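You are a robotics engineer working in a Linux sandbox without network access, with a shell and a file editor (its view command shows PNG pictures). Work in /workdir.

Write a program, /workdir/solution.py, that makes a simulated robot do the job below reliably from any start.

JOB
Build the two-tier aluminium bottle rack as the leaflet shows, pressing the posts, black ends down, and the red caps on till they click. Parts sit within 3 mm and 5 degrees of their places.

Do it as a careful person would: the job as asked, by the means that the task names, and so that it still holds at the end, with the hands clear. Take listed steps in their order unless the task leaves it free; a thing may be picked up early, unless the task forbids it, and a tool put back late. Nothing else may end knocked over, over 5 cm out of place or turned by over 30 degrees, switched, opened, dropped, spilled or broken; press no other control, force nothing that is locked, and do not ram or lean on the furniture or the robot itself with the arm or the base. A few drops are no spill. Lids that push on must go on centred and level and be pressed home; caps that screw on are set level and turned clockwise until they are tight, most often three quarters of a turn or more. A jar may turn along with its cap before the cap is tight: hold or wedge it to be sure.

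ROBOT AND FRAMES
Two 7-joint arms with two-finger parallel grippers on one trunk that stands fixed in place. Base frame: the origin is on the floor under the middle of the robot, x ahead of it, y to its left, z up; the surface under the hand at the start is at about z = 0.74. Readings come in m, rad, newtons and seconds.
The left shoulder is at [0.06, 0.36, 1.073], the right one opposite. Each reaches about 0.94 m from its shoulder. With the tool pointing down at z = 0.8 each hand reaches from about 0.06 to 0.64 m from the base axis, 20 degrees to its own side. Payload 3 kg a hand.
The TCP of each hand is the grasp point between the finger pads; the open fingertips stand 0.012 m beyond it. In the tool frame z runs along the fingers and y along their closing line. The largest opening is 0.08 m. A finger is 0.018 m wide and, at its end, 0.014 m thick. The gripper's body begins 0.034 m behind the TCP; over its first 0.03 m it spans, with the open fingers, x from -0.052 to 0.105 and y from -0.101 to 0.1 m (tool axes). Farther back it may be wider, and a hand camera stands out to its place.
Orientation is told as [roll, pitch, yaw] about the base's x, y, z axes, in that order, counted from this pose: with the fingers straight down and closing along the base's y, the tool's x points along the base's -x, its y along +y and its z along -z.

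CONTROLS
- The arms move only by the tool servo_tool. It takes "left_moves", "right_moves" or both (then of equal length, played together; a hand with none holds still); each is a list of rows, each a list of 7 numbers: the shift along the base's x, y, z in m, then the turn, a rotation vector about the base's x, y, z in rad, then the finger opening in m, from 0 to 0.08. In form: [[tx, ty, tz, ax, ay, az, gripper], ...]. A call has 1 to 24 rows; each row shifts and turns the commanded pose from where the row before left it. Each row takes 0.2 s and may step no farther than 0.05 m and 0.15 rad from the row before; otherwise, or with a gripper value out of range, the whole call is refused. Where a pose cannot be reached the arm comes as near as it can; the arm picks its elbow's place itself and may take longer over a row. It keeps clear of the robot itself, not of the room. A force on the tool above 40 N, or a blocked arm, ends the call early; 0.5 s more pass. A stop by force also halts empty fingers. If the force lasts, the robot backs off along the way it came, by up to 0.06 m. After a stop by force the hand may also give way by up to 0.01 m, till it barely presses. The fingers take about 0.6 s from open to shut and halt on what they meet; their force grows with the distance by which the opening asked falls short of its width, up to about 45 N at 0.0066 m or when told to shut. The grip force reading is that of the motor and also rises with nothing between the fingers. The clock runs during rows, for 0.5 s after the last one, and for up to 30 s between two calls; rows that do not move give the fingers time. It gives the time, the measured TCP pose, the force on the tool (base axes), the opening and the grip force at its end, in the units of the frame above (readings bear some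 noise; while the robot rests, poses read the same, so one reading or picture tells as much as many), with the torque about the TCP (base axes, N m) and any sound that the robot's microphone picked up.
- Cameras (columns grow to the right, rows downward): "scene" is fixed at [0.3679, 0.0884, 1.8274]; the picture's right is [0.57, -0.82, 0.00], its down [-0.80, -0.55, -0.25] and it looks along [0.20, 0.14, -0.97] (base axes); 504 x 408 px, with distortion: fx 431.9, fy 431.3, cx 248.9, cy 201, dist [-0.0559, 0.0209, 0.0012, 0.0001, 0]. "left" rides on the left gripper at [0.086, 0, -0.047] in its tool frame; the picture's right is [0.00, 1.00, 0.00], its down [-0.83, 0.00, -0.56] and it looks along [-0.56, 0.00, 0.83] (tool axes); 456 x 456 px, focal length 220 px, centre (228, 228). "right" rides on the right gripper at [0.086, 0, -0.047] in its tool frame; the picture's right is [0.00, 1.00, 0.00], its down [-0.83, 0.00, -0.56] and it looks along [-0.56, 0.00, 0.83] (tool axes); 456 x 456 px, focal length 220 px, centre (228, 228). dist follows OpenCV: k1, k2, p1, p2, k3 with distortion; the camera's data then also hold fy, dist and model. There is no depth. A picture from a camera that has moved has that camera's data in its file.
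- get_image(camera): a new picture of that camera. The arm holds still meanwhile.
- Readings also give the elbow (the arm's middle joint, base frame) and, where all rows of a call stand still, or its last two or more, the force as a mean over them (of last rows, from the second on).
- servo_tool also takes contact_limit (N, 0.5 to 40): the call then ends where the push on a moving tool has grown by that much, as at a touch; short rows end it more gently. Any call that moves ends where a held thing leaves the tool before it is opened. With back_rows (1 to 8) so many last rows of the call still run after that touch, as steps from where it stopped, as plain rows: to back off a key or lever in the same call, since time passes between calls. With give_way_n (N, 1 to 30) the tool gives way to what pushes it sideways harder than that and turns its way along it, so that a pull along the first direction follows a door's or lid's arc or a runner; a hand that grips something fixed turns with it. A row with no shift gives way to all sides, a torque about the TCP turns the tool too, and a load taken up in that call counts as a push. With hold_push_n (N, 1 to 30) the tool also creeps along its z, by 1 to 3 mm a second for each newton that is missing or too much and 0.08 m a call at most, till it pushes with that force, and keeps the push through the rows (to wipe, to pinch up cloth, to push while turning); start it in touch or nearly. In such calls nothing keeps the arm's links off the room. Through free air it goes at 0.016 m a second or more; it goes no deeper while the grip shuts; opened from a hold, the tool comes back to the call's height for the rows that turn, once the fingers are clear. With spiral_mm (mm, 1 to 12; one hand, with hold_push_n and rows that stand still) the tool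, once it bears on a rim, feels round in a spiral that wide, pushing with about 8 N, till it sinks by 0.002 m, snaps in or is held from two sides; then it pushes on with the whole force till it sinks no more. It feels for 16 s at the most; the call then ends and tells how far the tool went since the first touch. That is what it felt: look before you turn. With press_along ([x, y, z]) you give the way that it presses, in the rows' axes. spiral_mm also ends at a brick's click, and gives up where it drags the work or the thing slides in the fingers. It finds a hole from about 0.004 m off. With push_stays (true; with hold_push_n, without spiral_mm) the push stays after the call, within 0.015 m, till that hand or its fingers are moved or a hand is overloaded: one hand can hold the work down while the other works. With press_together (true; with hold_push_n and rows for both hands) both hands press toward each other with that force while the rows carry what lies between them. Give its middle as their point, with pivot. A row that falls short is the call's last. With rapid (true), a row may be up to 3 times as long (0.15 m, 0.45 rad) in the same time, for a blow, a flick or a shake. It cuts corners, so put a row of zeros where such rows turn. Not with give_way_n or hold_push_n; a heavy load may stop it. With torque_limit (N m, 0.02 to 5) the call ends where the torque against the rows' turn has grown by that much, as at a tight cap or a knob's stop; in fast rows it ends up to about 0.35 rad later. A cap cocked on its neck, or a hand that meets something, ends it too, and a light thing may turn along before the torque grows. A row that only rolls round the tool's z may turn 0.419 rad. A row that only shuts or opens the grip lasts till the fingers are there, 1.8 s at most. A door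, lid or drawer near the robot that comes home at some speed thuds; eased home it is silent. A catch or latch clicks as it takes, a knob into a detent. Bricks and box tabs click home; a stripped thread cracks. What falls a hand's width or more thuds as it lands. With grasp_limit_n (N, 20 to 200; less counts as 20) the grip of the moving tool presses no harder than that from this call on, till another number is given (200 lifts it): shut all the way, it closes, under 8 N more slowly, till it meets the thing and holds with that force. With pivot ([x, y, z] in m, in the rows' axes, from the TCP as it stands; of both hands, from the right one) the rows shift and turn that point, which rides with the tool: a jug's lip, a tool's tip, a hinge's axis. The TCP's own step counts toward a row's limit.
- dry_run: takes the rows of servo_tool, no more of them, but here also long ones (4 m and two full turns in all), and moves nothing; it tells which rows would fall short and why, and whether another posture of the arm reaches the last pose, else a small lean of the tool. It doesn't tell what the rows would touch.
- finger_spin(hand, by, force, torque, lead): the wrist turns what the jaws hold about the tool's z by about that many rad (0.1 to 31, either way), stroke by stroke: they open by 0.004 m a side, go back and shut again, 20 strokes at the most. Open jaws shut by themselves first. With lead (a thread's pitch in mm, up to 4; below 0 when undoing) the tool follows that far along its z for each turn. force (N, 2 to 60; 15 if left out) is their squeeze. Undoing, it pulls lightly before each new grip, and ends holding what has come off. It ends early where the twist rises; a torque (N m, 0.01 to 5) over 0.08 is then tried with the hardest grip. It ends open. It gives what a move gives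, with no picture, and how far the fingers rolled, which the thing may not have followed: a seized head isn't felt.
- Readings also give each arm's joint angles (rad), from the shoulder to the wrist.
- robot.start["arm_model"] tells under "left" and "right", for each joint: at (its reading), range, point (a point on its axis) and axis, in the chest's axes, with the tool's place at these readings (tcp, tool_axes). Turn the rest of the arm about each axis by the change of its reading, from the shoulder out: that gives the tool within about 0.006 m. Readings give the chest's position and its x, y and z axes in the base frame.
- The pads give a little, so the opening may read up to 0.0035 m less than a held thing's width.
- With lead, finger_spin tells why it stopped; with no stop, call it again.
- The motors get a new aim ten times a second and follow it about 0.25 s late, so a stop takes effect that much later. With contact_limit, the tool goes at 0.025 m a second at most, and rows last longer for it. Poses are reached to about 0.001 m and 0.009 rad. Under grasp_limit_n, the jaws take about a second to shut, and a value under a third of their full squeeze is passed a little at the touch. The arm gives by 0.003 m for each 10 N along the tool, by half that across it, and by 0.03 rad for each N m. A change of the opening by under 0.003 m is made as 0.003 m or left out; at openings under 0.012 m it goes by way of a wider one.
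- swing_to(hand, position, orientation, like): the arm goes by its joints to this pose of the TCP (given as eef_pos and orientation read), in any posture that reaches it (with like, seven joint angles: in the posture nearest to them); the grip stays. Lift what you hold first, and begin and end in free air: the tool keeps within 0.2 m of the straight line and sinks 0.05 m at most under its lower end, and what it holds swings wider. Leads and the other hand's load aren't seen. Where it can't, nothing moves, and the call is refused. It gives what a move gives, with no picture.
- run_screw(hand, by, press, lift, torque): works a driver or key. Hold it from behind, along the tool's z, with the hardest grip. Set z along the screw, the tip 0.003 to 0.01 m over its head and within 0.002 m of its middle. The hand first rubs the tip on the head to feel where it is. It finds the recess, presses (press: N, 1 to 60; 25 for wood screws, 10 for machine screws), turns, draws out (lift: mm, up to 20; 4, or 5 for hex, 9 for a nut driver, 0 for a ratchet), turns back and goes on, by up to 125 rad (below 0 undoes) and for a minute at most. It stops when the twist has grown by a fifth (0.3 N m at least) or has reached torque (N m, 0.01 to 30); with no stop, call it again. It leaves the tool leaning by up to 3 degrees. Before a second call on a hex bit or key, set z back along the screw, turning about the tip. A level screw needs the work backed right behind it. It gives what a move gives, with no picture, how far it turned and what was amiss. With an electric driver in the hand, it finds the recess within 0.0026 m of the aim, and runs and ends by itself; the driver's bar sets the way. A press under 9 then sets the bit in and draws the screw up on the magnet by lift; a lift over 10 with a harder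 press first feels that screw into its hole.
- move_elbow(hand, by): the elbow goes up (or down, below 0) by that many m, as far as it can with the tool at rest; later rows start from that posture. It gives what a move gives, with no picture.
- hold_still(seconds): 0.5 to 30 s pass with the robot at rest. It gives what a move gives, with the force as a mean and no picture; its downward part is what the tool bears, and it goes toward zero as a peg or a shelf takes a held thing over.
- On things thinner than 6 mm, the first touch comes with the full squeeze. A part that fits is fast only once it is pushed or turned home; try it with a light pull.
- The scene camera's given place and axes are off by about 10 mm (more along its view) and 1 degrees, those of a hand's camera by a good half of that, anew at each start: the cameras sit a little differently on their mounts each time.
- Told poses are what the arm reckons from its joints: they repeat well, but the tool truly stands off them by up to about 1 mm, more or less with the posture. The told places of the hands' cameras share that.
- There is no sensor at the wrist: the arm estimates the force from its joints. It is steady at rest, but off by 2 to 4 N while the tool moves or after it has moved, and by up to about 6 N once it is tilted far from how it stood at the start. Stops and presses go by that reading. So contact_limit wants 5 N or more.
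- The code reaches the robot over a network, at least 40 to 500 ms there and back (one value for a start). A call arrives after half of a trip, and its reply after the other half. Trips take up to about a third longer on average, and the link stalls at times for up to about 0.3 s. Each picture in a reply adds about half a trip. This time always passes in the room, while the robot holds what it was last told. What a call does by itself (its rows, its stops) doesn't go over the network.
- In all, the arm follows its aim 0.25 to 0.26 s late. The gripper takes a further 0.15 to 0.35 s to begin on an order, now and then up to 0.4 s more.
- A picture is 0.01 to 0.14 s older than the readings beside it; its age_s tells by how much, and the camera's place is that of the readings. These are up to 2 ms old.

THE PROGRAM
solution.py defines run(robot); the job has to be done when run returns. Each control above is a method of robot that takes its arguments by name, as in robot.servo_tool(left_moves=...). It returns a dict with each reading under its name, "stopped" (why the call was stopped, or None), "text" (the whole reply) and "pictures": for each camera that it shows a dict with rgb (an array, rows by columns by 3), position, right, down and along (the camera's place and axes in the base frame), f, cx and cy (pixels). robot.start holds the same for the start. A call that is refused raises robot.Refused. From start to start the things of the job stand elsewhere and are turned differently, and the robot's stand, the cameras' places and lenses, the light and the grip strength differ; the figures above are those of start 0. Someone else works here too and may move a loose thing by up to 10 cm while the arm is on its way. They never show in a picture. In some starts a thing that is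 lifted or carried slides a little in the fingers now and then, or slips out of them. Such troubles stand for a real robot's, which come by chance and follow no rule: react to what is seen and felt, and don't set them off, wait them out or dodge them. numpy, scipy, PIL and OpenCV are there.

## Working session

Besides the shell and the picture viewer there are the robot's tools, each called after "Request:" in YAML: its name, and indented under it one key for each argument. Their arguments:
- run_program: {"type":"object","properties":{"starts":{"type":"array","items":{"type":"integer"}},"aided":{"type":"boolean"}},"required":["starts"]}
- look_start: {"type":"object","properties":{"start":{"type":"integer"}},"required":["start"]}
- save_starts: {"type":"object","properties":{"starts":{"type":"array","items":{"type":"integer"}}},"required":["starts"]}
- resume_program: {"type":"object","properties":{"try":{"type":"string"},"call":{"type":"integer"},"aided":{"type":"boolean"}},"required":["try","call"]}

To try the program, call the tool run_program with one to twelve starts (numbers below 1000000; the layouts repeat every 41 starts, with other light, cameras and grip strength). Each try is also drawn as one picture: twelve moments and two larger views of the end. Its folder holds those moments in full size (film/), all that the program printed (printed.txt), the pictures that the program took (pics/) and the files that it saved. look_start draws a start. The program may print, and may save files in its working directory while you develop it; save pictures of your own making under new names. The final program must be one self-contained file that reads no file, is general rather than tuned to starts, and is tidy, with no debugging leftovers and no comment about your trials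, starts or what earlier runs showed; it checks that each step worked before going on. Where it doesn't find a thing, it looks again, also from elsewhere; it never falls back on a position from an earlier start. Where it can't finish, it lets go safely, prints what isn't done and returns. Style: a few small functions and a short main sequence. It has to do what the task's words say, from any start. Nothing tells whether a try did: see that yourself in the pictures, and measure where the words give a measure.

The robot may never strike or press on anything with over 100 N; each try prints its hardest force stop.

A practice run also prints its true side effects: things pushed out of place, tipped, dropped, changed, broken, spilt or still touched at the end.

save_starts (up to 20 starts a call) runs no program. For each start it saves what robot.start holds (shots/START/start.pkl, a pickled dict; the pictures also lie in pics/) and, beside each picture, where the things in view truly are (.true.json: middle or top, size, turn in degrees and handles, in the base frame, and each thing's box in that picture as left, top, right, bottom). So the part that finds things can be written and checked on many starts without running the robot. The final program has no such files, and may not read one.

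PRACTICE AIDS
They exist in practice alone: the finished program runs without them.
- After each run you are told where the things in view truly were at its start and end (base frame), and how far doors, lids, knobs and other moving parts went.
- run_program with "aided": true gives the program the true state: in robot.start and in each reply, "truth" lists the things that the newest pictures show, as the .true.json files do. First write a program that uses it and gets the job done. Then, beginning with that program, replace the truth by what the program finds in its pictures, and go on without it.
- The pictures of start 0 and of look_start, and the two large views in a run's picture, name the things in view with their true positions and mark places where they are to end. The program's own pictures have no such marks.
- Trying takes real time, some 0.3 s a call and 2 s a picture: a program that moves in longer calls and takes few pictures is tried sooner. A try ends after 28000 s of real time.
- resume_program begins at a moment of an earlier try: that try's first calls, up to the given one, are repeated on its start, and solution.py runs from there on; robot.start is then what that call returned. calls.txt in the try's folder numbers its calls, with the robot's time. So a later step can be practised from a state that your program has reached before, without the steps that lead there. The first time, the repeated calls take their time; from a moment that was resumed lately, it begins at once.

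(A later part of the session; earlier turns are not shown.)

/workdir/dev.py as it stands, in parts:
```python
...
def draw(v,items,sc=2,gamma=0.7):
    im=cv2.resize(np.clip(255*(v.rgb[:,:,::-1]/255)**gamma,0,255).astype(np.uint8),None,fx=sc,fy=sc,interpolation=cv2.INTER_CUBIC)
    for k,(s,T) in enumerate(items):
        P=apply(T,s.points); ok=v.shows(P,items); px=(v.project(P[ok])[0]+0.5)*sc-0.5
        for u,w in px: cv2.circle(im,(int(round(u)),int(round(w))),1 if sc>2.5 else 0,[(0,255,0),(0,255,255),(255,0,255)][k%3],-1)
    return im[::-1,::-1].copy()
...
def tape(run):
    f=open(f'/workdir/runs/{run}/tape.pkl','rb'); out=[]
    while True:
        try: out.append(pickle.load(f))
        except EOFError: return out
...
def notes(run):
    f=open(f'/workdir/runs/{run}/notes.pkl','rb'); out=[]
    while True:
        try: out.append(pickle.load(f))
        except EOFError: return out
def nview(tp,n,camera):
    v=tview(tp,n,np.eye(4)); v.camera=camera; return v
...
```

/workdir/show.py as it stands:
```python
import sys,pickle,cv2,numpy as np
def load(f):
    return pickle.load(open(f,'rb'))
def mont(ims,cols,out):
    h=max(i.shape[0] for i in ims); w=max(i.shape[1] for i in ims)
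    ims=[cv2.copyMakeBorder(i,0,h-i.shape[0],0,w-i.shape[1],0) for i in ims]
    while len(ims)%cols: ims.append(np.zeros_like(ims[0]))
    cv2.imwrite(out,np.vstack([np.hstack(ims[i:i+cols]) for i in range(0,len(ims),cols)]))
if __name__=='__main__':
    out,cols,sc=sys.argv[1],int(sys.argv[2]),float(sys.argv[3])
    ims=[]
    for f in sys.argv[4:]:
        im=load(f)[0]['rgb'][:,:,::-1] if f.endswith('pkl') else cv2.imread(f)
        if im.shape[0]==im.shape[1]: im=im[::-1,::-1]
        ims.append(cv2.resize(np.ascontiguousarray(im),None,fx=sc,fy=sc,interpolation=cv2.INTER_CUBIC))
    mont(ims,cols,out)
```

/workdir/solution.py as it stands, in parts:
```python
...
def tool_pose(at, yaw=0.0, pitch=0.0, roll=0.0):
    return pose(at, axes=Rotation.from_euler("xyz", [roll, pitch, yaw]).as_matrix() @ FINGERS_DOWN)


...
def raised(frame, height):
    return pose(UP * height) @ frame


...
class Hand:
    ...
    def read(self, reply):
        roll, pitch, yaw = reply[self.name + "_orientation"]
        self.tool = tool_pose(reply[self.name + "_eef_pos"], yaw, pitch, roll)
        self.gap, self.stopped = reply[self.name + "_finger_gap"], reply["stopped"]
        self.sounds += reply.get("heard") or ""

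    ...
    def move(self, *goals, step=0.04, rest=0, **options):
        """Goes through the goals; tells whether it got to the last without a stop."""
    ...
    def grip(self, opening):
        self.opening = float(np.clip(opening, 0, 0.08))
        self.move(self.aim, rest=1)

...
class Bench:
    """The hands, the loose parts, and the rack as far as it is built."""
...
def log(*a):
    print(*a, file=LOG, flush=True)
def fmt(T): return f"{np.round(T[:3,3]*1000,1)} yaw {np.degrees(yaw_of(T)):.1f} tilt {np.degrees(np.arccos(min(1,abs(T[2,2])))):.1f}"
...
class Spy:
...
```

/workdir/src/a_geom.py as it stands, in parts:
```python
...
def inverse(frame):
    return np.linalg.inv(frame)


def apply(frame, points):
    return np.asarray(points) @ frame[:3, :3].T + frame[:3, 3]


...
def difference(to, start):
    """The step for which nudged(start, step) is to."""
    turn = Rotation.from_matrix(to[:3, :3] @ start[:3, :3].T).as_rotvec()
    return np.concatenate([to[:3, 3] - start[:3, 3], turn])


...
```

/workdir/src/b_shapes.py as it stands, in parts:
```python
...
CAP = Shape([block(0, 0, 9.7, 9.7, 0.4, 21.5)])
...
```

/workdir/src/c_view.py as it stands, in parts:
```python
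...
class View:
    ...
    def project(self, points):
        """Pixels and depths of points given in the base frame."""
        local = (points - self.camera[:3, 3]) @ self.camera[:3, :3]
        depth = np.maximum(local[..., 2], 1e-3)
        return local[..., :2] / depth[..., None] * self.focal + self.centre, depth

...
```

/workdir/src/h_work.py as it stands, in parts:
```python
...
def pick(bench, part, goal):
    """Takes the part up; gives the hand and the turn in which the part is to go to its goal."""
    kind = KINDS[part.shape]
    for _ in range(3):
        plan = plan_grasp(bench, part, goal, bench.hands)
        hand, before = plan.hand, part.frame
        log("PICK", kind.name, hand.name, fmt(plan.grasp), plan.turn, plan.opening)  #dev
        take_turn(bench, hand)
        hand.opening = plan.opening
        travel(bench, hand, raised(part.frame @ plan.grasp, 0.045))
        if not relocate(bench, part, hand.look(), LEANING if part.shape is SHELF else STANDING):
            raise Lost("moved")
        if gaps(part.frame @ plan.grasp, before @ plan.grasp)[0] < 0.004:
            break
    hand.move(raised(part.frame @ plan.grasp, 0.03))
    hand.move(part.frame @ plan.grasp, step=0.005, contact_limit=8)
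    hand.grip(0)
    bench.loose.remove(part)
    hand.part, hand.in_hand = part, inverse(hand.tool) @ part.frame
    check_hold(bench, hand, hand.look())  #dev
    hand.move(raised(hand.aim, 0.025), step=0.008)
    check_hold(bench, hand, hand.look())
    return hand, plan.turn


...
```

View /workdir/v/m.png

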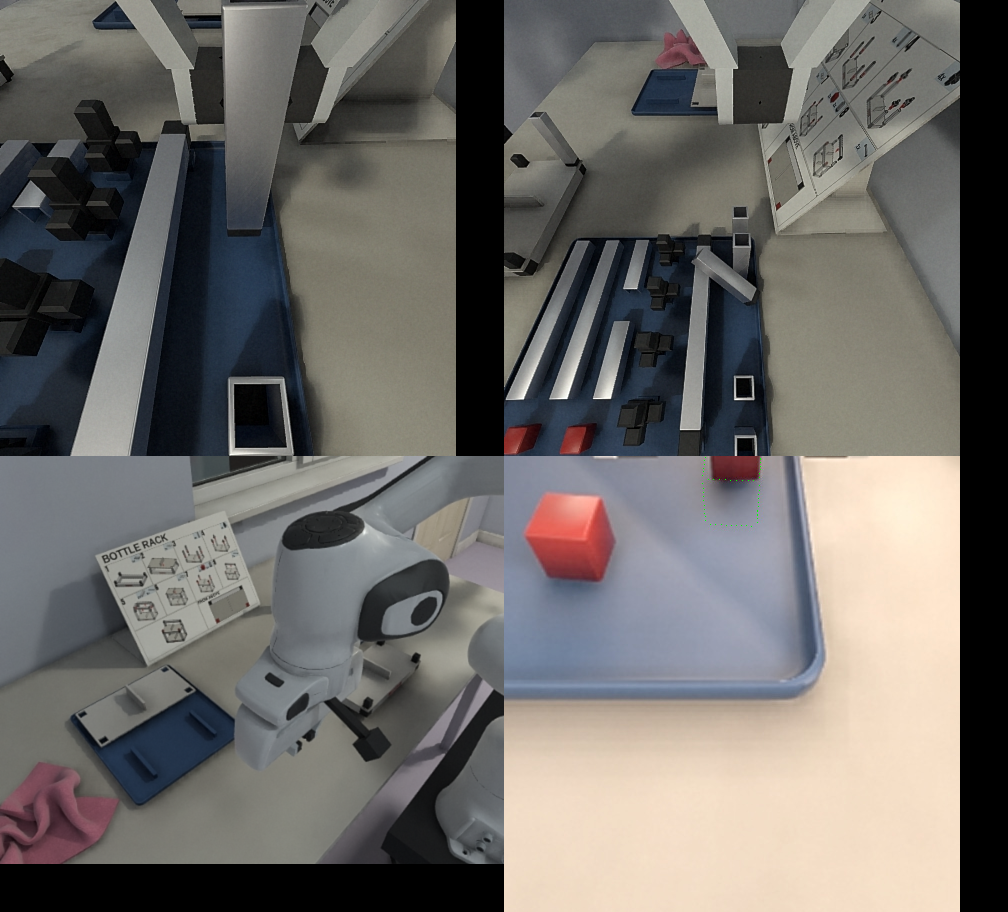

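```bash
cd /workdir && tac runs/011_start7/log.txt | sed '/^PICK/q' | tac | grep -v '^  look' | awk '!/^  move/ || /\{/' | sed 's/contact_limit/cl/; s/  */ /g; s/\[ /[/g; s/ yaw [-0-9.]* tilt [0-9.]*//' | cut -c1-250 | grep -v '^ tier' | head -40; python3 - <<'E'
from dev import *
for run in ('011_start1','011_start6','011_start7'):
    E={}
    for w,n,k in notes(run):
        if w=='seated':
            true=inverse(k['tool'])@k['goal']; e=difference(k['in_hand'],true)
            E.setdefault(k['kind'],[]).append(np.round(e[:3]*1000,1).tolist())
    print(run); [print('  ',k,v) for k,v in E.items()]
tp=tape('011_start7'); N=notes('011_start7'); ims=[]
for w,n,k in [x for x in N if x[0]=='hold' and x[2]['kind']=='red cap'][-7:-3]:
    v=nview(tp,n,k['camera']); c=v.project(apply(k['frame'],[0,0,.011]))[0]; c=(455-c)*3
    ims.append(draw(v,[(CAP,k['frame'])],3)[int(c[1])-130:int(c[1])+250,int(c[0])-150:int(c[0])+150])
mont(ims,4,'v/m.png')
E
```

```text
PICK red cap right [0. 0. 22.] 3.141592653589793 0.034
relocate red cap 0.81 [610.8 -124.9 745.2] [-0.3 0.1 0.2 0. 0.4 -2.8]
 move right [611. -125.2 767.5] err [0.2 -0.3 0.3 -2.3 -2.6 4.8] gap 0.0325 {'cl': 8} #369 t=568.2 F=[-0.4, 1.2, 2.3] 
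hold 0.57 [-0.2 -1. -0.1 0.7 7.2 -0.5]
hold 0.73 [-0.4 0.3 -0.2 0. 5.4 0.4]
hold 0.71 [0.3 0.3 0. -0.1 4.4 0. ]
relocate rack 0.68 [387.5 186.8 742.6] [0.4 -0.3 0.2 0.2 0.4 -2.1]
hold 0.72 [0. -0.4 -0. 0.8 2.8 -0.9]
relocate rack 0.79 [387.2 186.4 742.8] [-0.3 -0.4 0.2 0.2 0.5 0.9]
 move right [532.4 95.3 965.6] err [28.8 -38.8 9. 34.6 -16.2 -81.5] gap 0.0196 {'cl': 8} #380 t=584.4 F=[-0.9, 1.0, 1.0] 
LEFT TO GO [97.2 -202.2 48.5 35.6 -8.1 -86.4]
 move right [537.6 96. 965.6] err [15.3 -20.2 5.9 8.2 -6.5 -42.8] gap 0.0196 {'cl': 14} #381 t=589.8 F=[-3.0, 1.2, 1.4] 
LEFT TO GO [102.4 -201.5 48.5 40.2 -13.9 -120.2]
hold 0.69 [0.2 0.5 -0. 0.3 4.7 -0.2]
relocate rack 0.65 [388. 187. 742.5] [0.8 0.6 -0.3 0.3 -1.4 -4.9]
 move right [544.1 99.5 961. ] err [26.9 -38.5 9.3 39.7 -15.1 -84.6] gap 0.0196 {'cl': 8} #387 t=600.0 F=[-2.2, 0.6, 1.1] 
LEFT TO GO [107.6 -197.8 44.1 75.7 -22.5 -180.3]
 move right [546.6 100.5 960.1] err [13.6 -19.5 4.6 10. -6.5 -43.5] gap 0.0196 {'cl': 14} #388 t=605.4 F=[-2.1, 0.7, 1.0] 
LEFT TO GO [110.1 -196.8 43.2 78.2 -26.7 -205.1]
 move right [547.3 100.8 880. ] err [0.7 0.3 -80.1 0. 0. -0. ] gap 0.0196 {'hold_push_n': 12, 'spiral_mm': 4, 'press_along': [0, 0, -1]} #389 t=617.9 F=[-0.8, 0.1, 1.9] 
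 move right [547.9 100.7 879.3] err [12.3 -20.9 -3. 12.6 -0.4 -29.5] gap 0.0196 {'cl': 30} #390 t=619.1 F=[-2.3, 0.6, 1.1] 
LEFT TO GO [111.4 -196.6 -37.6 82.5 -23.5 -213.1]
hold 0.75 [-0. -0.2 0. 0.6 1.9 -0.9]
relocate rack 0.69 [388.5 187. 741.3] [0.5 -0. -1.2 0.2 2. -7. ]
 move right [555. 102.4 961.8] err [30. -38.9 9.8 33.9 -23.9 -92.3] gap 0.0196 {'cl': 8} #396 t=630.7 F=[-2.4, 0.0, 1.1] 
LEFT TO GO [116.9 -194.7 46.2 100.1 -41.6 -254.6]
 move right [557.8 103.6 962. ] err [14.8 -18.8 5.8 19. -9.1 -50.6] gap 0.0196 {'cl': 14} #397 t=636.1 F=[-3.0, 1.5, -0.2] 
LEFT TO GO [119.7 -193.5 46.4 109.4 -45.3 -279. ]
 move right [557.4 103.3 881.3] err [-0.4 -0.3 -80.7 0. 0. 0. ] gap 0.0196 {'hold_push_n': 12, 'spiral_mm': 5, 'press_along': [0, 0, -1]} #398 t=648.7 F=[-1.0, 0.1, 2.8] 
 move right [558.7 102.9 882.5] err [13.8 -20.7 -0.8 10.7 -6.2 -46.3] gap 0.0196 {'cl': 30} #399 t=654.1 F=[-1.2, 1.0, -0.1] 
LEFT TO GO [120.6 -194.2 -33.1 109. -46.3 -296. ]
hold 0.71 [0.3 -0.1 1.7 -0.3 -14.1 0.4]
relocate rack 0.7 [388.4 186.4 740.8] [-0.1 -0.5 -0.4 -0.3 -0. -2.5]
 move right [563. 103.6 960.1] err [27.3 -38.3 8.4 36.7 -14.8 -92.2] gap 0.0196 {'cl': 8} #405 t=665.7 F=[-1.8, 0.5, 1.1] 
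LEFT TO GO [124.5 -193. 43.3 123.3 -60. -327.2]
 move right [564.8 103.9 959. ] err [14.5 -19.3 4.2 10.5 -7.6 -50.4] gap 0.0196 {'cl': 14} #406 t=671.1 F=[-1.8, 0.9, 1.0] 
LEFT TO GO [126.3 -192.7 42.2 121.8 -60.9 -344.2]
 move right [565.6 103.9 878.9] err [0.8 0. -80.1 0. 0. -0. ] gap 0.0196 {'hold_push_n': 12, 'spiral_mm': 6, 'press_along': [0, 0, -1]} #407 t=683.7 F=[-1.4, 0.2, 2.0] 
 move right [566.2 103.4 879.9] err [13.7 -20.4 -1.4 15.8 -7.6 -46.5] gap 0.0196 {'cl': 30} #408 t=689.1 F=[-1.3, -0.1, 1.8] 
LEFT TO GO [127.7 -193.2 -36.9 125.9 -60.3 -355.2]
011_start1
   shelf [[0.1, -0.0, -0.8], [0.2, -0.3, -0.5]]
   long post [[-2.1, 0.8, 4.7], [-1.0, 0.9, 2.2], [-0.8, 0.1, -1.0], [-0.1, 0.5, 1.6]]
   corner joint [[-0.2, -0.3, 0.4], [0.1, 0.2, -0.2], [-0.2, 0.7, 0.3], [0.1, -0.3, -0.4]]
   long rail [[-0.5, 0.0, 0.8], [-0.4, -0.1, -0.1]]
   short rail [[-0.4, 0.3, 0.2], [-0.6, 0.6, 1.2]]
011_start6
   shelf [[-0.3, -0.0, -0.7], [-0.4, -0.0, -0.5]]
   long post [[-0.4, 0.2, -0.3], [-0.2, 0.5, 2.5], [0.2, 0.0, -1.6], [-0.2, 1.0, 3.7]]
   corner joint [[0.3, -0.0, 0.3], [-0.2, 0.2, 0.7], [-0.2, 0.2, -0.0], [0.2, 0.1, 0.5]]
   long rail [[0.1, -0.8, 0.0], [-0.3, -0.4, 0.5]]
   short rail [[0.0, 0.1, 0.0], [-0.7, -0.4, 1.1]]
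   red cap [[-0.9, 0.5, 0.9], [-1.0, 1.0, 0.7]]
   short post [[-1.4, 0.7, 1.2], [-1.3, 0.7, 2.4]]
   guard rail [[-0.0, -0.3, 0.3]]
011_start7
   shelf [[-0.7, 0.2, -1.4], [-0.2, -0.0, -0.4]]
   long post [[-1.5, -0.8, 0.4], [-2.5, -0.7, 1.4], [-0.4, 1.3, 0.2], [0.0, 0.3, 0.7]]
   corner joint [[0.1, -0.0, -0.4], [-0.3, -0.2, 1.0], [0.5, 0.0, 0.1], [-0.4, 0.0, 0.1]]
   long rail [[-1.1, -0.3, 0.8], [-0.6, -0.5, 1.0]]
   short rail [[-0.3, 0.2, 1.3], [0.0, 0.4, 0.6]]
   red cap [[0.3, -0.2, -0.6]]
```

View /workdir/v/m.png

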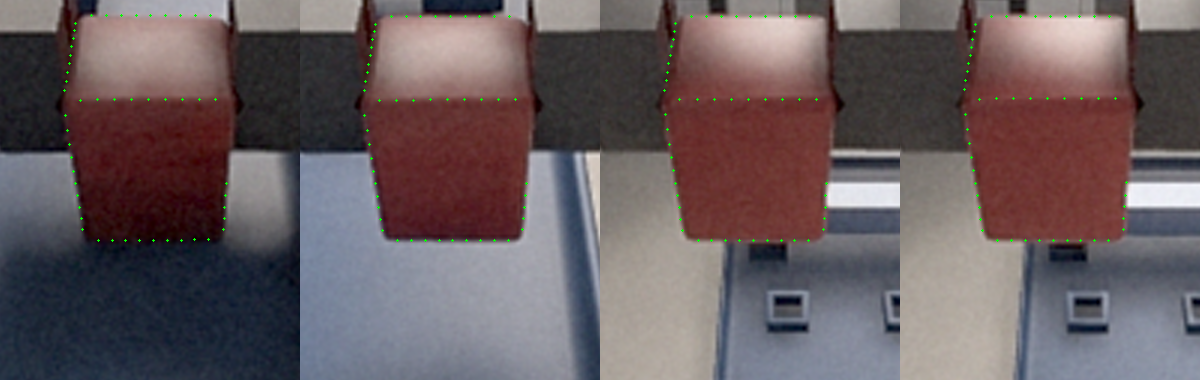

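```bash
cd /workdir && grep '#37[3-9] ' runs/011_start7/log.txt | cut -c1-200; python3 - <<'E'
from dev import *
tp=tape('011_start7')
for n in range(356,377):
    r=tp[n][2]
    if tp[n][0]=='servo_tool': print(n,r['right_eef_pos'],r['right_orientation'][2],r['right_joint angles'],r['right_elbow'],r.get("right joints allow a turn about the tool's z of"))
print(tp[375][2]['text'][-400:])
print(tp[0][2]['arm_model']['right']['range'])
for run in ('011_start1','011_start6','011_start7','010_start0'):
    tp=tape(run)
    J=np.array([t[2]['right_joint angles'] for t in tp if t[0]=='servo_tool']); print(run,'R',J.min(0),J.max(0))
    J=np.array([t[2]['left_joint angles'] for t in tp if t[0]=='servo_tool']); print(run,'L',J.min(0),J.max(0))
E
```

```text
  look #373 right
  move right [ 610.8 -125.5  961.2] yaw -0.2 tilt 0.2 err [-0.  -0.6 -0.7 -1.  -1.1 -3. ] gap 0.0196  #374 t=573.5 F=[0.3, 1.9, -0.1] 
  move right [520.5  91.  967.6] yaw 0.7 tilt 0.8 err [  86.2 -207.2   -7.1   -0.     3.8    0.5] gap 0.0196  #375 t=575.7 F=[-0.3, 0.5, 0.9] 
  look #376 right
  move right [520.5  90.9 968.4] yaw 0.7 tilt 0.8 err [  85.1 -206.6    6.3    1.8    7.8    2.6] gap 0.0196  #377 t=577.4 F=[0.6, 1.8, 0.0] 
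  look #378 right
  move right [521.5  91.5 968.5] yaw 0.2 tilt 0.8 err [  86.3 -206.    30.4    0.8   10.1   -6.4] gap 0.0196  #379 t=579.0 F=[0.0, 1.8, 0.6] 
357 [0.4392, 0.0776, 0.9405] 0.011 [2.855, -0.661, -1.894, 2.066, -0.817, 0.979, 1.386] [0.2878, -0.3459, 1.3059] [0.698, -5.236]
359 [0.4391, 0.0778, 0.9362] 0.002 [2.854, -0.686, -1.888, 2.065, -0.845, 0.986, 1.41] [0.2929, -0.348, 1.301] [0.524, -5.236]
360 [0.4392, 0.0778, 0.9163] 0.002 [2.852, -0.78, -1.881, 2.059, -0.951, 1.009, 1.466] [0.3131, -0.353, 1.28] [0.524, -5.236]
361 [0.4389, 0.0777, 0.9152] 0.003 [2.848, -0.801, -1.873, 2.051, -0.958, 1.031, 1.466] [0.316, -0.355, 1.2751] [0.524, -5.236]
362 [0.4392, 0.0778, 0.9151] 0.002 [2.847, -0.799, -1.873, 2.056, -0.965, 1.021, 1.471] [0.316, -0.356, 1.276] [0.524, -5.236]
363 [0.4396, 0.0777, 0.966] 0.003 [2.779, -0.745, -1.765, 2.039, -0.881, 1.094, 1.428] [0.3, -0.364, 1.2942] [0.698, -5.236]
365 [0.6121, -0.1251, 0.9508] 0.007 [2.41, -0.838, -1.817, 1.941, -0.909, 1.148, 0.96] [0.2981, -0.4661, 1.27] [1.396, -4.712]
366 [0.611, -0.1245, 0.8112] 0.005 [2.564, -0.998, -2.079, 1.937, -1.117, 0.958, 1.056] [0.3399, -0.4568, 1.2098] [1.222, -4.712]
368 [0.6113, -0.1245, 0.7975] 0.005 [2.578, -1.019, -2.103, 1.929, -1.14, 0.942, 1.065] [0.3441, -0.4548, 1.2031] [1.047, -4.712]
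369 [0.611, -0.1252, 0.7675] 0.005 [2.609, -1.066, -2.154, 1.908, -1.187, 0.909, 1.082] [0.352, -0.452, 1.186] [1.047, -4.712]
370 [0.611, -0.1251, 0.7675] -0.004 [2.611, -1.065, -2.155, 1.908, -1.185, 0.909, 1.091] [0.352, -0.452, 1.186] [1.047, -4.712]
372 [0.6105, -0.1248, 0.7919] -0.004 [2.583, -1.028, -2.112, 1.929, -1.152, 0.935, 1.079] [0.346, -0.4549, 1.2] [1.047, -4.712]
374 [0.6108, -0.1255, 0.9612] -0.004 [2.398, -0.819, -1.799, 1.941, -0.892, 1.159, 0.963] [0.2939, -0.4652, 1.2751] [1.396, -4.712]
375 [0.5205, 0.091, 0.9676] 0.013 [2.857, -1.225, -1.6, 1.723, -1.246, 1.489, 1.407] [0.3691, -0.3649, 1.1781] [0.524, -5.061]
, -1.225, -1.6, 1.723, -1.246, 1.489, 1.407]
right_elbow: [0.3691, -0.3649, 1.1781]
right hand out of reach, approached as far as the arm can: row 7 (row 7: joint 1 at its end (1 is at the shoulder); short by 0.034 m and 0.0 rad)
right joints allow a turn about the tool's z of: [0.524, -5.061]
chest position: [0.0001, -0.0002, 1.0729]
chest axes: [[1.0, 0.0, 0.0], [0.0, 1.0, 0.0], [0.0, 0.0, 1.0]]
[[-2.86234, 2.86234], [-1.72788, 1.72788], [-2.86234, 2.86234], [0.10472, 3.03687], [-2.86234, 2.86234], [-0.57596, 3.12414], [-3.64774, 2.07694]]
011_start1 R [-2.5  -1.48 -0.28  0.76 -0.83  0.5  -2.91] [0.56 1.29 2.41 2.8  1.42 1.47 1.18]
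011_start1 L [-0.46 -0.73 -0.71  0.97 -0.61  0.21 -1.59] [0.55 1.01 0.27 2.79 0.32 1.75 1.06]
011_start6 R [-2.77 -0.64 -0.47  0.85 -1.3   0.45 -1.76] [0.62 1.48 2.07 2.8  0.2  1.69 1.64]
011_start6 L [-0.41 -1.45 -2.15  1.29 -1.11  0.17 -1.51] [2.13 0.58 0.14 2.79 0.61 1.66 1.16]
011_start7 R [-0.56 -1.54 -2.24  0.83 -1.62  0.48 -2.15] [2.88 1.16 0.66 2.79 0.15 1.62 1.77]
011_start7 L [-0.4  -0.83 -0.84  0.95 -0.65  0.13 -2.72] [0.67 1.08 0.43 2.99 0.31 1.62 1.03]
010_start0 R [-0.41 -0.99 -1.17  0.88 -0.81  0.36 -2.28] [1.73 1.13 0.69 2.78 0.83 1.67 1.28]
010_start0 L [-1.44 -0.68 -0.47  1.02 -0.71  0.08 -2.52] [0.3  1.   1.35 2.88 0.78 1.72 1.13]
```

```bash
cd /workdir && python3 - <<'E'
from dev import *
for run in ('011_start1','011_start6','011_start7'):
    tp=tape(run); out=[]; g0=1
    for t in tp:
        if t[0]=='servo_tool' and 'right_moves' in t[1]:
            g=t[1]['right_moves'][-1][6]
            if (g==0)!=(g0==0): J=t[2]['right_joint angles']; out.append(f"{'P' if g==0 else 'r'}{J[1]:.1f}/{J[2]:.1f}")
            g0=g
    print(run,' '.join(out))
    print([ (n,l[:150]) for n,t in enumerate(tp) if n for l in t[2]['text'].split('\n') if 'out of reach' in l][:6])
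E
grep -h PICK runs/011_start[1247]/log.txt | grep 'long post' | cut -c1-100; grep -B1 -A14 'LEFT TO GO' runs/011_start1/log.txt | grep 'LEFT\|snap' | cut -c1-60,100-200 | head -16
```

```text
011_start1 P1.3/0.3 r0.8/0.6 P-1.3/2.3 r-1.0/1.9 P-1.3/2.3 r-1.2/2.0 P-1.3/2.3 r-1.0/1.9 P-1.5/2.0 r-1.3/1.9 P-1.1/2.2 r-1.2/1.9 P-1.2/2.0 r-0.5/2.1 P-1.3/2.1 r-1.1/1.9 P-1.3/2.1 r-0.7/1.7 P-0.9/2.2 r-0.8/2.0 P-1.0/2.3 r-0.7/1.9 P-1.1/2.3 r-1.1/2.0 P-1.2/2.3 r-0.9/1.8
[]
011_start6 P1.0/0.3 r0.9/0.6 P1.4/1.2 r0.8/1.2 P1.4/1.1 r1.1/1.0 P1.4/1.1 r0.6/1.2 P1.2/0.9 r0.9/0.9 P1.1/0.9 r1.1/1.5 P1.2/1.1 r0.9/0.9 P1.0/0.9 r0.7/1.5 P0.9/0.8 r0.8/0.9 P1.0/1.0 r0.9/1.2 P1.0/1.0 r0.7/1.2 P1.1/0.9 r0.3/1.0 P0.9/0.7 r0.7/0.7 P0.6/0.6 r0.3/1.0 P0.7/0.6 r0.8/0.8 P1.2/0.8 r0.0/1.9 P1.1/0.7 r0.7/0.9 P1.2/0.9 r0.5/1.3
[]
011_start7 P1.2/0.2 r0.7/-0.1 P1.1/-0.0 r0.3/0.1 P1.0/0.0 r0.4/0.6 P0.9/0.2 r0.9/0.1 P0.8/0.0 r0.2/0.4 P0.7/0.0 r0.7/0.2 P0.6/0.2 r0.5/0.4 P0.7/0.3 r0.4/0.5 P1.0/0.3 r0.3/0.3 P0.8/0.2 r0.8/0.2 P-0.9/-2.2 r-0.8/-1.9 P-1.1/-2.2
[(375, 'right hand out of reach, approached as far as the arm can: row 7 (row 7: joint 1 at its end (1 is at the shoulder); short by 0.034 m and 0.0 rad)'), (377, 'right hand out of reach, approached as far as the arm can: row 1 (row 1: joint 1 at its end (1 is at the shoulder); short by 0.037 m and 0.0 rad)'), (379, 'right hand out of reach, approached as far as the arm can: row 1 (row 1: joint 1 at its end (1 is at the shoulder); short by 0.038 m and 0.0 rad)'), (384, 'right hand out of reach, approached as far as the arm can: row 1 (row 1: joint 1 at its end (1 is at the shoulder); short by 0.038 m and 0.017 rad)'), (386, 'right hand out of reach, approached as far as the arm can: row 1 (row 1: joint 1 at its end (1 is at the shoulder); short by 0.038 m and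 0.017 rad)'), (390, 'right hand out of reach, approached as far as the arm can: row 3 (row 3: joint 1 at its end (1 is at the shoulder); short by 0.003 m and 0.0 rad)')]
PICK long post right [ 0.  0. 82.] yaw 180.0 tilt 0.0 4.71238898038469 0.034
PICK long post right [ 0.  0. 82.] yaw 180.0 tilt 11.5 4.71238898038469 0.034
PICK long post right [ 0.  0. 90.] yaw 180.0 tilt 22.9 4.71238898038469 0.034
PICK long post right [ 0.  0. 82.] yaw 90.0 tilt 22.9 0.0 0.034
PICK long post right [ 0.  0. 82.] yaw 180.0 tilt 5.7 4.71238898038469 0.034
PICK long post right [ 0.  0. 82.] yaw 180.0 tilt 17.2 4.71238898038469 0.034
PICK long post right [ 0.  0. 82.] yaw 180.0 tilt 5.7 4.71238898038469 0.034
PICK long post right [ 0.  0. 82.] yaw 180.0 tilt 17.2 4.71238898038469 0.034
PICK long post left [ 0.  0. 82.] yaw -0.0 tilt 0.0 4.71238898038469 0.034
PICK long post left [ 0.  0. 82.] yaw -0.0 tilt 0.0 4.71238898038469 0.034
PICK long post right [ 0.  0. 82.] yaw 180.0 tilt 11.5 1.5707963267948966 0.034
PICK long post right [ 0.  0. 82.] yaw 90.0 tilt 0.0 3.141592653589793 0.034
LEFT TO GO [-0.1 -0.1 25.1 -1.5  2.8  2.6]
LEFT TO GO [-0.2  0.   0.8 -1.4 -4.2  0.6]
LEFT TO GO [-0.1  0.3  1.8 -0.7  2.1 -2.8]
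LEFT TO GO [-0.   0.6  1.8 -0.7  1.1 -2.8]
  move right [498.6 -26.4 844.7] yaw 0.6 tilt 0.8 err [ 1.4 contact_limit': 30} #94 t=188.8 F=[-2.3, 1.9, 25.8] heard: snap
LEFT TO GO [ 1.4  0.8 -4.7  0.3 -8.9  6.2]
LEFT TO GO [ 0.1  0.3  0.6  1.2 -1.6 -5. ]
  move right [497.8 193.8 848.3] yaw 0.4 tilt 11.6 err [ 0.7'contact_limit': 30} #116 t=226.5 F=[-4.6, -2.0, 25.2] heard: snap
LEFT TO GO [ 0.7  0.5 -2.   6.1 -8.5  5. ]
LEFT TO GO [ 0.6 -0.6  2.1  1.4  5.3 -3.3]
  move right [398.4 -26.5 857.8] yaw 0.4 tilt 23.5 err [ 0. 'contact_limit': 14} #138 t=262.5 F=[-1.8, 1.2, -0.9] heard: snap | TOUCH
LEFT TO GO [ 0.  -0.1  1.2  1.5 -3.7  1.7]
LEFT TO GO [ 0.2  0.3  1.1 -1.9  1.2 -1.5]
  move right [398.  193.8 847.9] yaw 0.1 tilt 23.2 err [ 0.4'contact_limit': 30} #159 t=297.1 F=[-0.6, 0.6, 0.4] heard: snap | TOUCH
LEFT TO GO [ 0.4  0.3 -1.5  2.7 -3.8  0.5]
LEFT TO GO [ 0.4 -0.4 -0.4  2.5  4.2 -2.7]
```

```bash
cd /workdir && cat > exp.sh <<'E'
#!/bin/bash
# ./exp.sh file : dev build whose run() is taken from file
cd /workdir; cat src/[a-z]_*.py $1 > solution.py; python3 -m py_compile solution.py
E
chmod +x exp.sh; cat > e1.py <<'E'
def run(robot):
    robot=Spy(robot); b=Bench(robot); h=b.right
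    def J(tag,r=None):
        r=r or robot.last; log(tag,r['right_joint angles'],r['right_elbow'],r['right_eef_pos'],r['clock'],[l[:200] for l in r['text'].split('\n') if not l.startswith(('left','right_','chest','clock','right joints'))])
    b.left.move(tool_pose((0.28,0.62,1.01)))
    for k in range(2):
        for p,y in (((0.75,0.0,0.95),1.6),((0.4,0.25,0.95),0),((0.52,-0.1,0.95),1.6),((0.34,0.0,0.95),0),((0.28,-0.62,1.01),0)):
            h.move(tool_pose(p,y)); J('go')
    h.move(tool_pose((0.75,0,0.95),1.6)); J('go')
    h.read(robot.move_elbow(hand='right',by=0.2)); J('elbow')
    h.move(h.aim,rest=1); J('rest')
    h.read(robot.move_elbow(hand='right',by=0.2)); J('elbow')
    h.read(robot.move_elbow(hand='right',by=-0.15)); J('elbow down')
    h.move(tool_pose((0.5,0,1.0),0)); J('go')
    h.read(robot.swing_to(hand='right',position=[0.5,0,1.0],orientation=[0,0,0],like=[0.69,0.3,0,2.0,0,0.9,0.7])); J('swing')
    h.aim=tool_pose((0.5,0,1.0),0); h.move(h.aim,rest=1); J('rest')
    # touch the table with a tilted hand
    h.grip(0.03)
    for yaw,pitch,roll in ((0,0,0),(0,0.8,0),(0,1.05,0),(2.2,1.05,0),(2.2,1.3,0),(0,-0.45,0),(0,-0.7,0),(0,0,0.45),(0,0,-0.45)):
        h.move(tool_pose((0.42,-0.05,0.9),yaw,pitch,roll))
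        ok=h.move(tool_pose((0.42,-0.05,0.81),yaw,pitch,roll))
        h.move(tool_pose((0.42,-0.05,0.735),yaw,pitch,roll),step=0.004,contact_limit=6)
        log('TOUCH',yaw,pitch,roll,ok,fmt(h.tool)); J('   ')
        h.move(raised(h.aim,0.12))
E
./exp.sh e1.py
```

```text
(no output)
```

Request:
run_program:
  starts: [1]

```text
start 1: the program ran to its end; ended at 144 s after 56 calls; force stops 0; side effects: none; picture: runs/012_start1/film.png
truly, at the start (base frame, m): rack base frame middle [0.691, 0.21, 0.765], turned -170.0 degrees; rack shelf middle [0.56, 0.477, 0.768], turned 157.0 degrees; rack shelf middle [0.792, 0.492, 0.773], turned -89.0 degrees; corner joint middle [0.723, -0.021, 0.775], turned -93.0 degrees; corner joint middle [0.72, -0.083, 0.775], turned -93.0 degrees; corner joint middle [0.716, -0.145, 0.775], turned -93.0 degrees; corner joint middle [0.713, -0.207, 0.775], turned -93.0 degrees; long rail middle [0.619, -0.086, 0.754], turned -93.0 degrees; short rail middle [0.669, -0.029, 0.754], turned -93.0 degrees; long rail middle [0.572, -0.083, 0.754], turned -93.0 degrees; short rail middle [0.663, -0.148, 0.754], turned -93.0 degrees; back guard rail middle [0.765, -0.116, 0.763], turned -93.0 degrees; long post middle [0.823, -0.006, 0.794], turned -93.0 degrees; long post middle [0.82, -0.051, 0.794], turned -93.0 degrees; long post middle [0.818, -0.096, 0.794], turned -93.0 degrees; long post middle [0.816, -0.141, 0.794], turned -93.0 degrees
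truly, at the end (base frame, m): rack base frame middle [0.691, 0.21, 0.765], turned -170.0 degrees; rack shelf middle [0.56, 0.477, 0.768], turned 157.0 degrees; rack shelf middle [0.792, 0.492, 0.773], turned -89.0 degrees; corner joint middle [0.723, -0.021, 0.775], turned -93.0 degrees; corner joint middle [0.72, -0.083, 0.775], turned -93.0 degrees; corner joint middle [0.716, -0.145, 0.775], turned -93.0 degrees; corner joint middle [0.713, -0.207, 0.775], turned -93.0 degrees; long rail middle [0.619, -0.086, 0.754], turned -93.0 degrees; short rail middle [0.669, -0.029, 0.754], turned -93.0 degrees; long rail middle [0.572, -0.083, 0.754], turned -93.0 degrees; short rail middle [0.663, -0.148, 0.754], turned -93.0 degrees; back guard rail middle [0.765, -0.116, 0.763], turned -93.0 degrees; long post middle [0.823, -0.006, 0.794], turned -93.0 degrees; long post middle [0.82, -0.051, 0.794], turned -93.0 degrees; long post middle [0.818, -0.096, 0.794], turned -93.0 degrees; long post middle [0.816, -0.141, 0.794], turned -93.0 degrees
```

```bash
cd /workdir && grep -v '^  move' runs/012_start1/log.txt | sed "s/'stopped in row [0-9]* (right hand): the force on the tool changed[^']*'/T/" | cut -c1-330; grep -A2 '#1[24] \|#1[89] ' runs/012_start1/log.txt | grep move | cut -c1-130
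```

```text
go [0.346, 0.927, 0.248, 0.977, -0.208, 1.262, -1.04] [0.3358, -0.2391, 1.1991] [0.75, 0.0002, 0.9509] 7.2 []
go [0.967, 0.576, 0.117, 1.564, -0.077, 1.005, 1.112] [0.189, -0.156, 1.293] [0.4003, 0.2483, 0.9501] 10.5 []
go [0.349, 0.105, 0.166, 2.274, -0.021, 0.763, -1.082] [0.163, -0.308, 1.3791] [0.5196, -0.1007, 0.9514] 13.8 []
go [0.532, -0.093, 0.379, 2.519, 0.054, 0.709, 0.874] [0.085, -0.31, 1.395] [0.3404, -0.0002, 0.9506] 17.1 []
go [0.354, -1.3, -1.098, 2.695, -1.026, 1.522, -0.044] [-0.191, -0.5309, 1.194] [0.2795, -0.6198, 1.0096] 21.6 []
go [0.623, 0.93, -0.257, 0.972, 0.211, 1.267, -1.199] [0.317, -0.2011, 1.198] [0.749, 0.001, 0.9501] 27.3 []
go [1.452, 0.637, -0.485, 1.548, 0.316, 1.038, 0.89] [0.1272, -0.1201, 1.284] [0.4005, 0.2501, 0.9497] 30.6 []
go [0.988, 0.119, -0.475, 2.279, 0.084, 0.754, -1.148] [0.152, -0.2891, 1.378] [0.5192, -0.1, 0.9494] 33.9 []
go [1.14, -0.086, -0.23, 2.519, -0.024, 0.709, 0.93] [0.0988, -0.3199, 1.3949] [0.3393, 0.0003, 0.9497] 37.2 []
go [0.346, -1.267, -1.089, 2.691, -1.007, 1.497, -0.056] [-0.1879, -0.5272, 1.204] [0.281, -0.6197, 1.0102] 41.1 []
go [0.604, 0.925, -0.225, 0.979, 0.185, 1.258, -1.189] [0.318, -0.204, 1.1991] [0.7505, -0.0008, 0.9501] 46.9 []
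elbow [0.604, 0.927, -0.223, 0.974, 0.187, 1.258, -1.187] [0.3179, -0.204, 1.1981] [0.7511, -0.0002, 0.9502] 47.9 ['right hand out of reach, approached as far as the arm can: row 1']
rest [0.604, 0.927, -0.223, 0.974, 0.187, 1.258, -1.187] [0.3179, -0.204, 1.1981] [0.7511, -0.0002, 0.9503] 49.0 []
elbow [0.604, 0.927, -0.223, 0.974, 0.187, 1.258, -1.187] [0.3179, -0.204, 1.1981] [0.7511, -0.0002, 0.9503] 50.0 ['right hand out of reach, approached as far as the arm can: row 1']
elbow down [0.962, 1.696, -2.072, 0.918, 1.988, 1.878, -1.457] [0.301, -0.1401, 1.0733] [0.7506, -0.0005, 0.95] 53.1 ['right hand out of reach, approached as far as the arm can: row 1']
go [1.923, 1.44, -1.794, 1.977, 1.36, 1.717, -0.084] [0.0279, -0.04, 1.1319] [0.4991, -0.0003, 0.9998] 56.5 []
swing [0.604, 0.14, 0.084, 2.084, -0.017, 0.92, 0.698] [0.159, -0.283, 1.3739] [0.4999, 0.0004, 1.0] 61.1 []
rest [0.606, 0.14, 0.084, 2.084, -0.016, 0.92, 0.698] [0.159, -0.283, 1.3739] [0.5001, 0.0003, 0.9998] 62.2 []
TOUCH 0 0 0 True [420.4 -50.1 752.4] yaw -0.0 tilt 0.1
    [0.606, 0.485, 0.077, 2.426, -0.159, 0.236, 0.827] [0.2381, -0.2291, 1.3139] [0.4204, -0.0501, 0.7524] 70.5 ["stopped in row 17 (right hand): the force on the tool changed by as much as was asked; the commanded pose now lies on the row's line, as far along as the tool got"]
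TOUCH 0 0.8 0 True [419.5 -50.2 754.9] yaw 0.2 tilt 45.9
    [0.387, 0.738, 0.187, 1.908, 0.291, 1.22, 0.365] [0.307, -0.2431, 1.2519] [0.4195, -0.0502, 0.7549] 79.5 ["stopped in row 16 (right hand): the force on the tool changed by as much as was asked; the commanded pose now lies on the row's line, as far along as the tool got"]
TOUCH 0 1.05 0 True [420.5 -49.7 762.6] yaw -0.3 tilt 60.1
    [0.344, 0.876, 0.197, 1.707, 0.325, 1.518, 0.37] [0.3319, -0.245, 1.2131] [0.4205, -0.0497, 0.7626] 86.6 ["stopped in row 14 (right hand): the force on the tool changed by as much as was asked; the commanded pose now lies on the row's line, as far along as the tool got"]
TOUCH 2.2 1.05 0 True [420.1 -49.7 762.4] yaw 126.4 tilt 59.8
    [0.658, 0.724, 0.365, 2.08, -1.211, 1.389, -0.29] [0.2539, -0.1729, 1.2579] [0.4201, -0.0497, 0.7624] 97.0 ["stopped in row 14 (right hand): the force on the tool changed by as much as was asked; the commanded pose now lies on the row's line, as far along as the tool got"]
TOUCH 2.2 1.3 0 True [419.8 -49.9 778.1] yaw 126.0 tilt 74.4
    [0.771, 0.81, 0.326, 1.984, -1.216, 1.649, -0.267] [0.244, -0.1441, 1.234] [0.4198, -0.0499, 0.7781] 103.5 ["stopped in row 10 (right hand): the force on the tool changed by as much as was asked; the commanded pose now lies on the row's line, as far along as the tool got"]
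TOUCH 0 -0.45 0 True [419.9 -50.  755.1] yaw -0.1 tilt 25.5
    [1.559, 0.714, -0.789, 2.541, -0.504, -0.246, 1.482] [0.1221, -0.1101, 1.2739] [0.4199, -0.05, 0.7551] 117.4 ["stopped in row 16 (right hand): the force on the tool changed by as much as was asked; the commanded pose now lies on the row's line, as far along as the tool got"]
TOUCH 0 -0.7 0 True [420.  -50.  763.8] yaw 0.2 tilt 40.1
    [1.932, 1.016, -0.991, 2.601, -0.297, -0.405, 1.621] [0.0209, -0.062, 1.2011] [0.42, -0.05, 0.7638] 124.9 ["stopped in row 14 (right hand): the force on the tool changed by as much as was asked; the commanded pose now lies on the row's line, as far along as the tool got"]
TOUCH 0 0 0.45 True [420.6 -50.7 763.7] yaw -0.2 tilt 25.7
    [1.08, 0.485, -0.335, 2.381, 1.672, 0.459, -0.791] [0.1859, -0.182, 1.3161] [0.4206, -0.0507, 0.7637] 134.4 ["stopped in row 14 (right hand): the force on the tool changed by as much as was asked; the commanded pose now lies on the row's line, as far along as the tool got"]
TOUCH 0 0 -0.45 True [419.6 -49.2 763.5] yaw 0.2 tilt 25.7
    [1.333, 0.606, -0.508, 2.215, -0.012, 0.73, 0.862] [0.1549, -0.1372, 1.292] [0.4196, -0.0492, 0.7635] 142.9 ["stopped in row 14 (right hand): the force on the tool changed by as much as was asked; the commanded pose now lies on the row's line, as far along as the tool got"]
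  move right [750.5  -0.8 950.1] yaw 91.6 tilt 0.3 err [ 0.5 -0.8  0.1 -4.1  1.9 -1. ] gap 0.0799  #12 t=46.9 F=[-0.4, 2.2, 0.4] 
  move right [751.1  -0.2 950.3] yaw 91.5 tilt 0.1 err [ 1.   0.   0.3 -1.  -0.5 -2.7] gap 0.0799  #14 t=49.0 F=[-0.8, 1.7, 0.7] 
  move right [500.1   0.3 999.8] yaw -0.0 tilt 0.1 err [ 0.1  0.3 -0.2 -2.   0.   0. ] gap 0.0799  #19 t=62.2 F=[-1.3, 2.3, -0.1] 
  move right [500.    0.3 999.8] yaw -0.0 tilt 0.1 err [-0.   0.2 -0.1 -1.5  0.   0. ] gap 0.0297  #20 t=63.7 F=[-1.3, 2.4, -0.1] 
```

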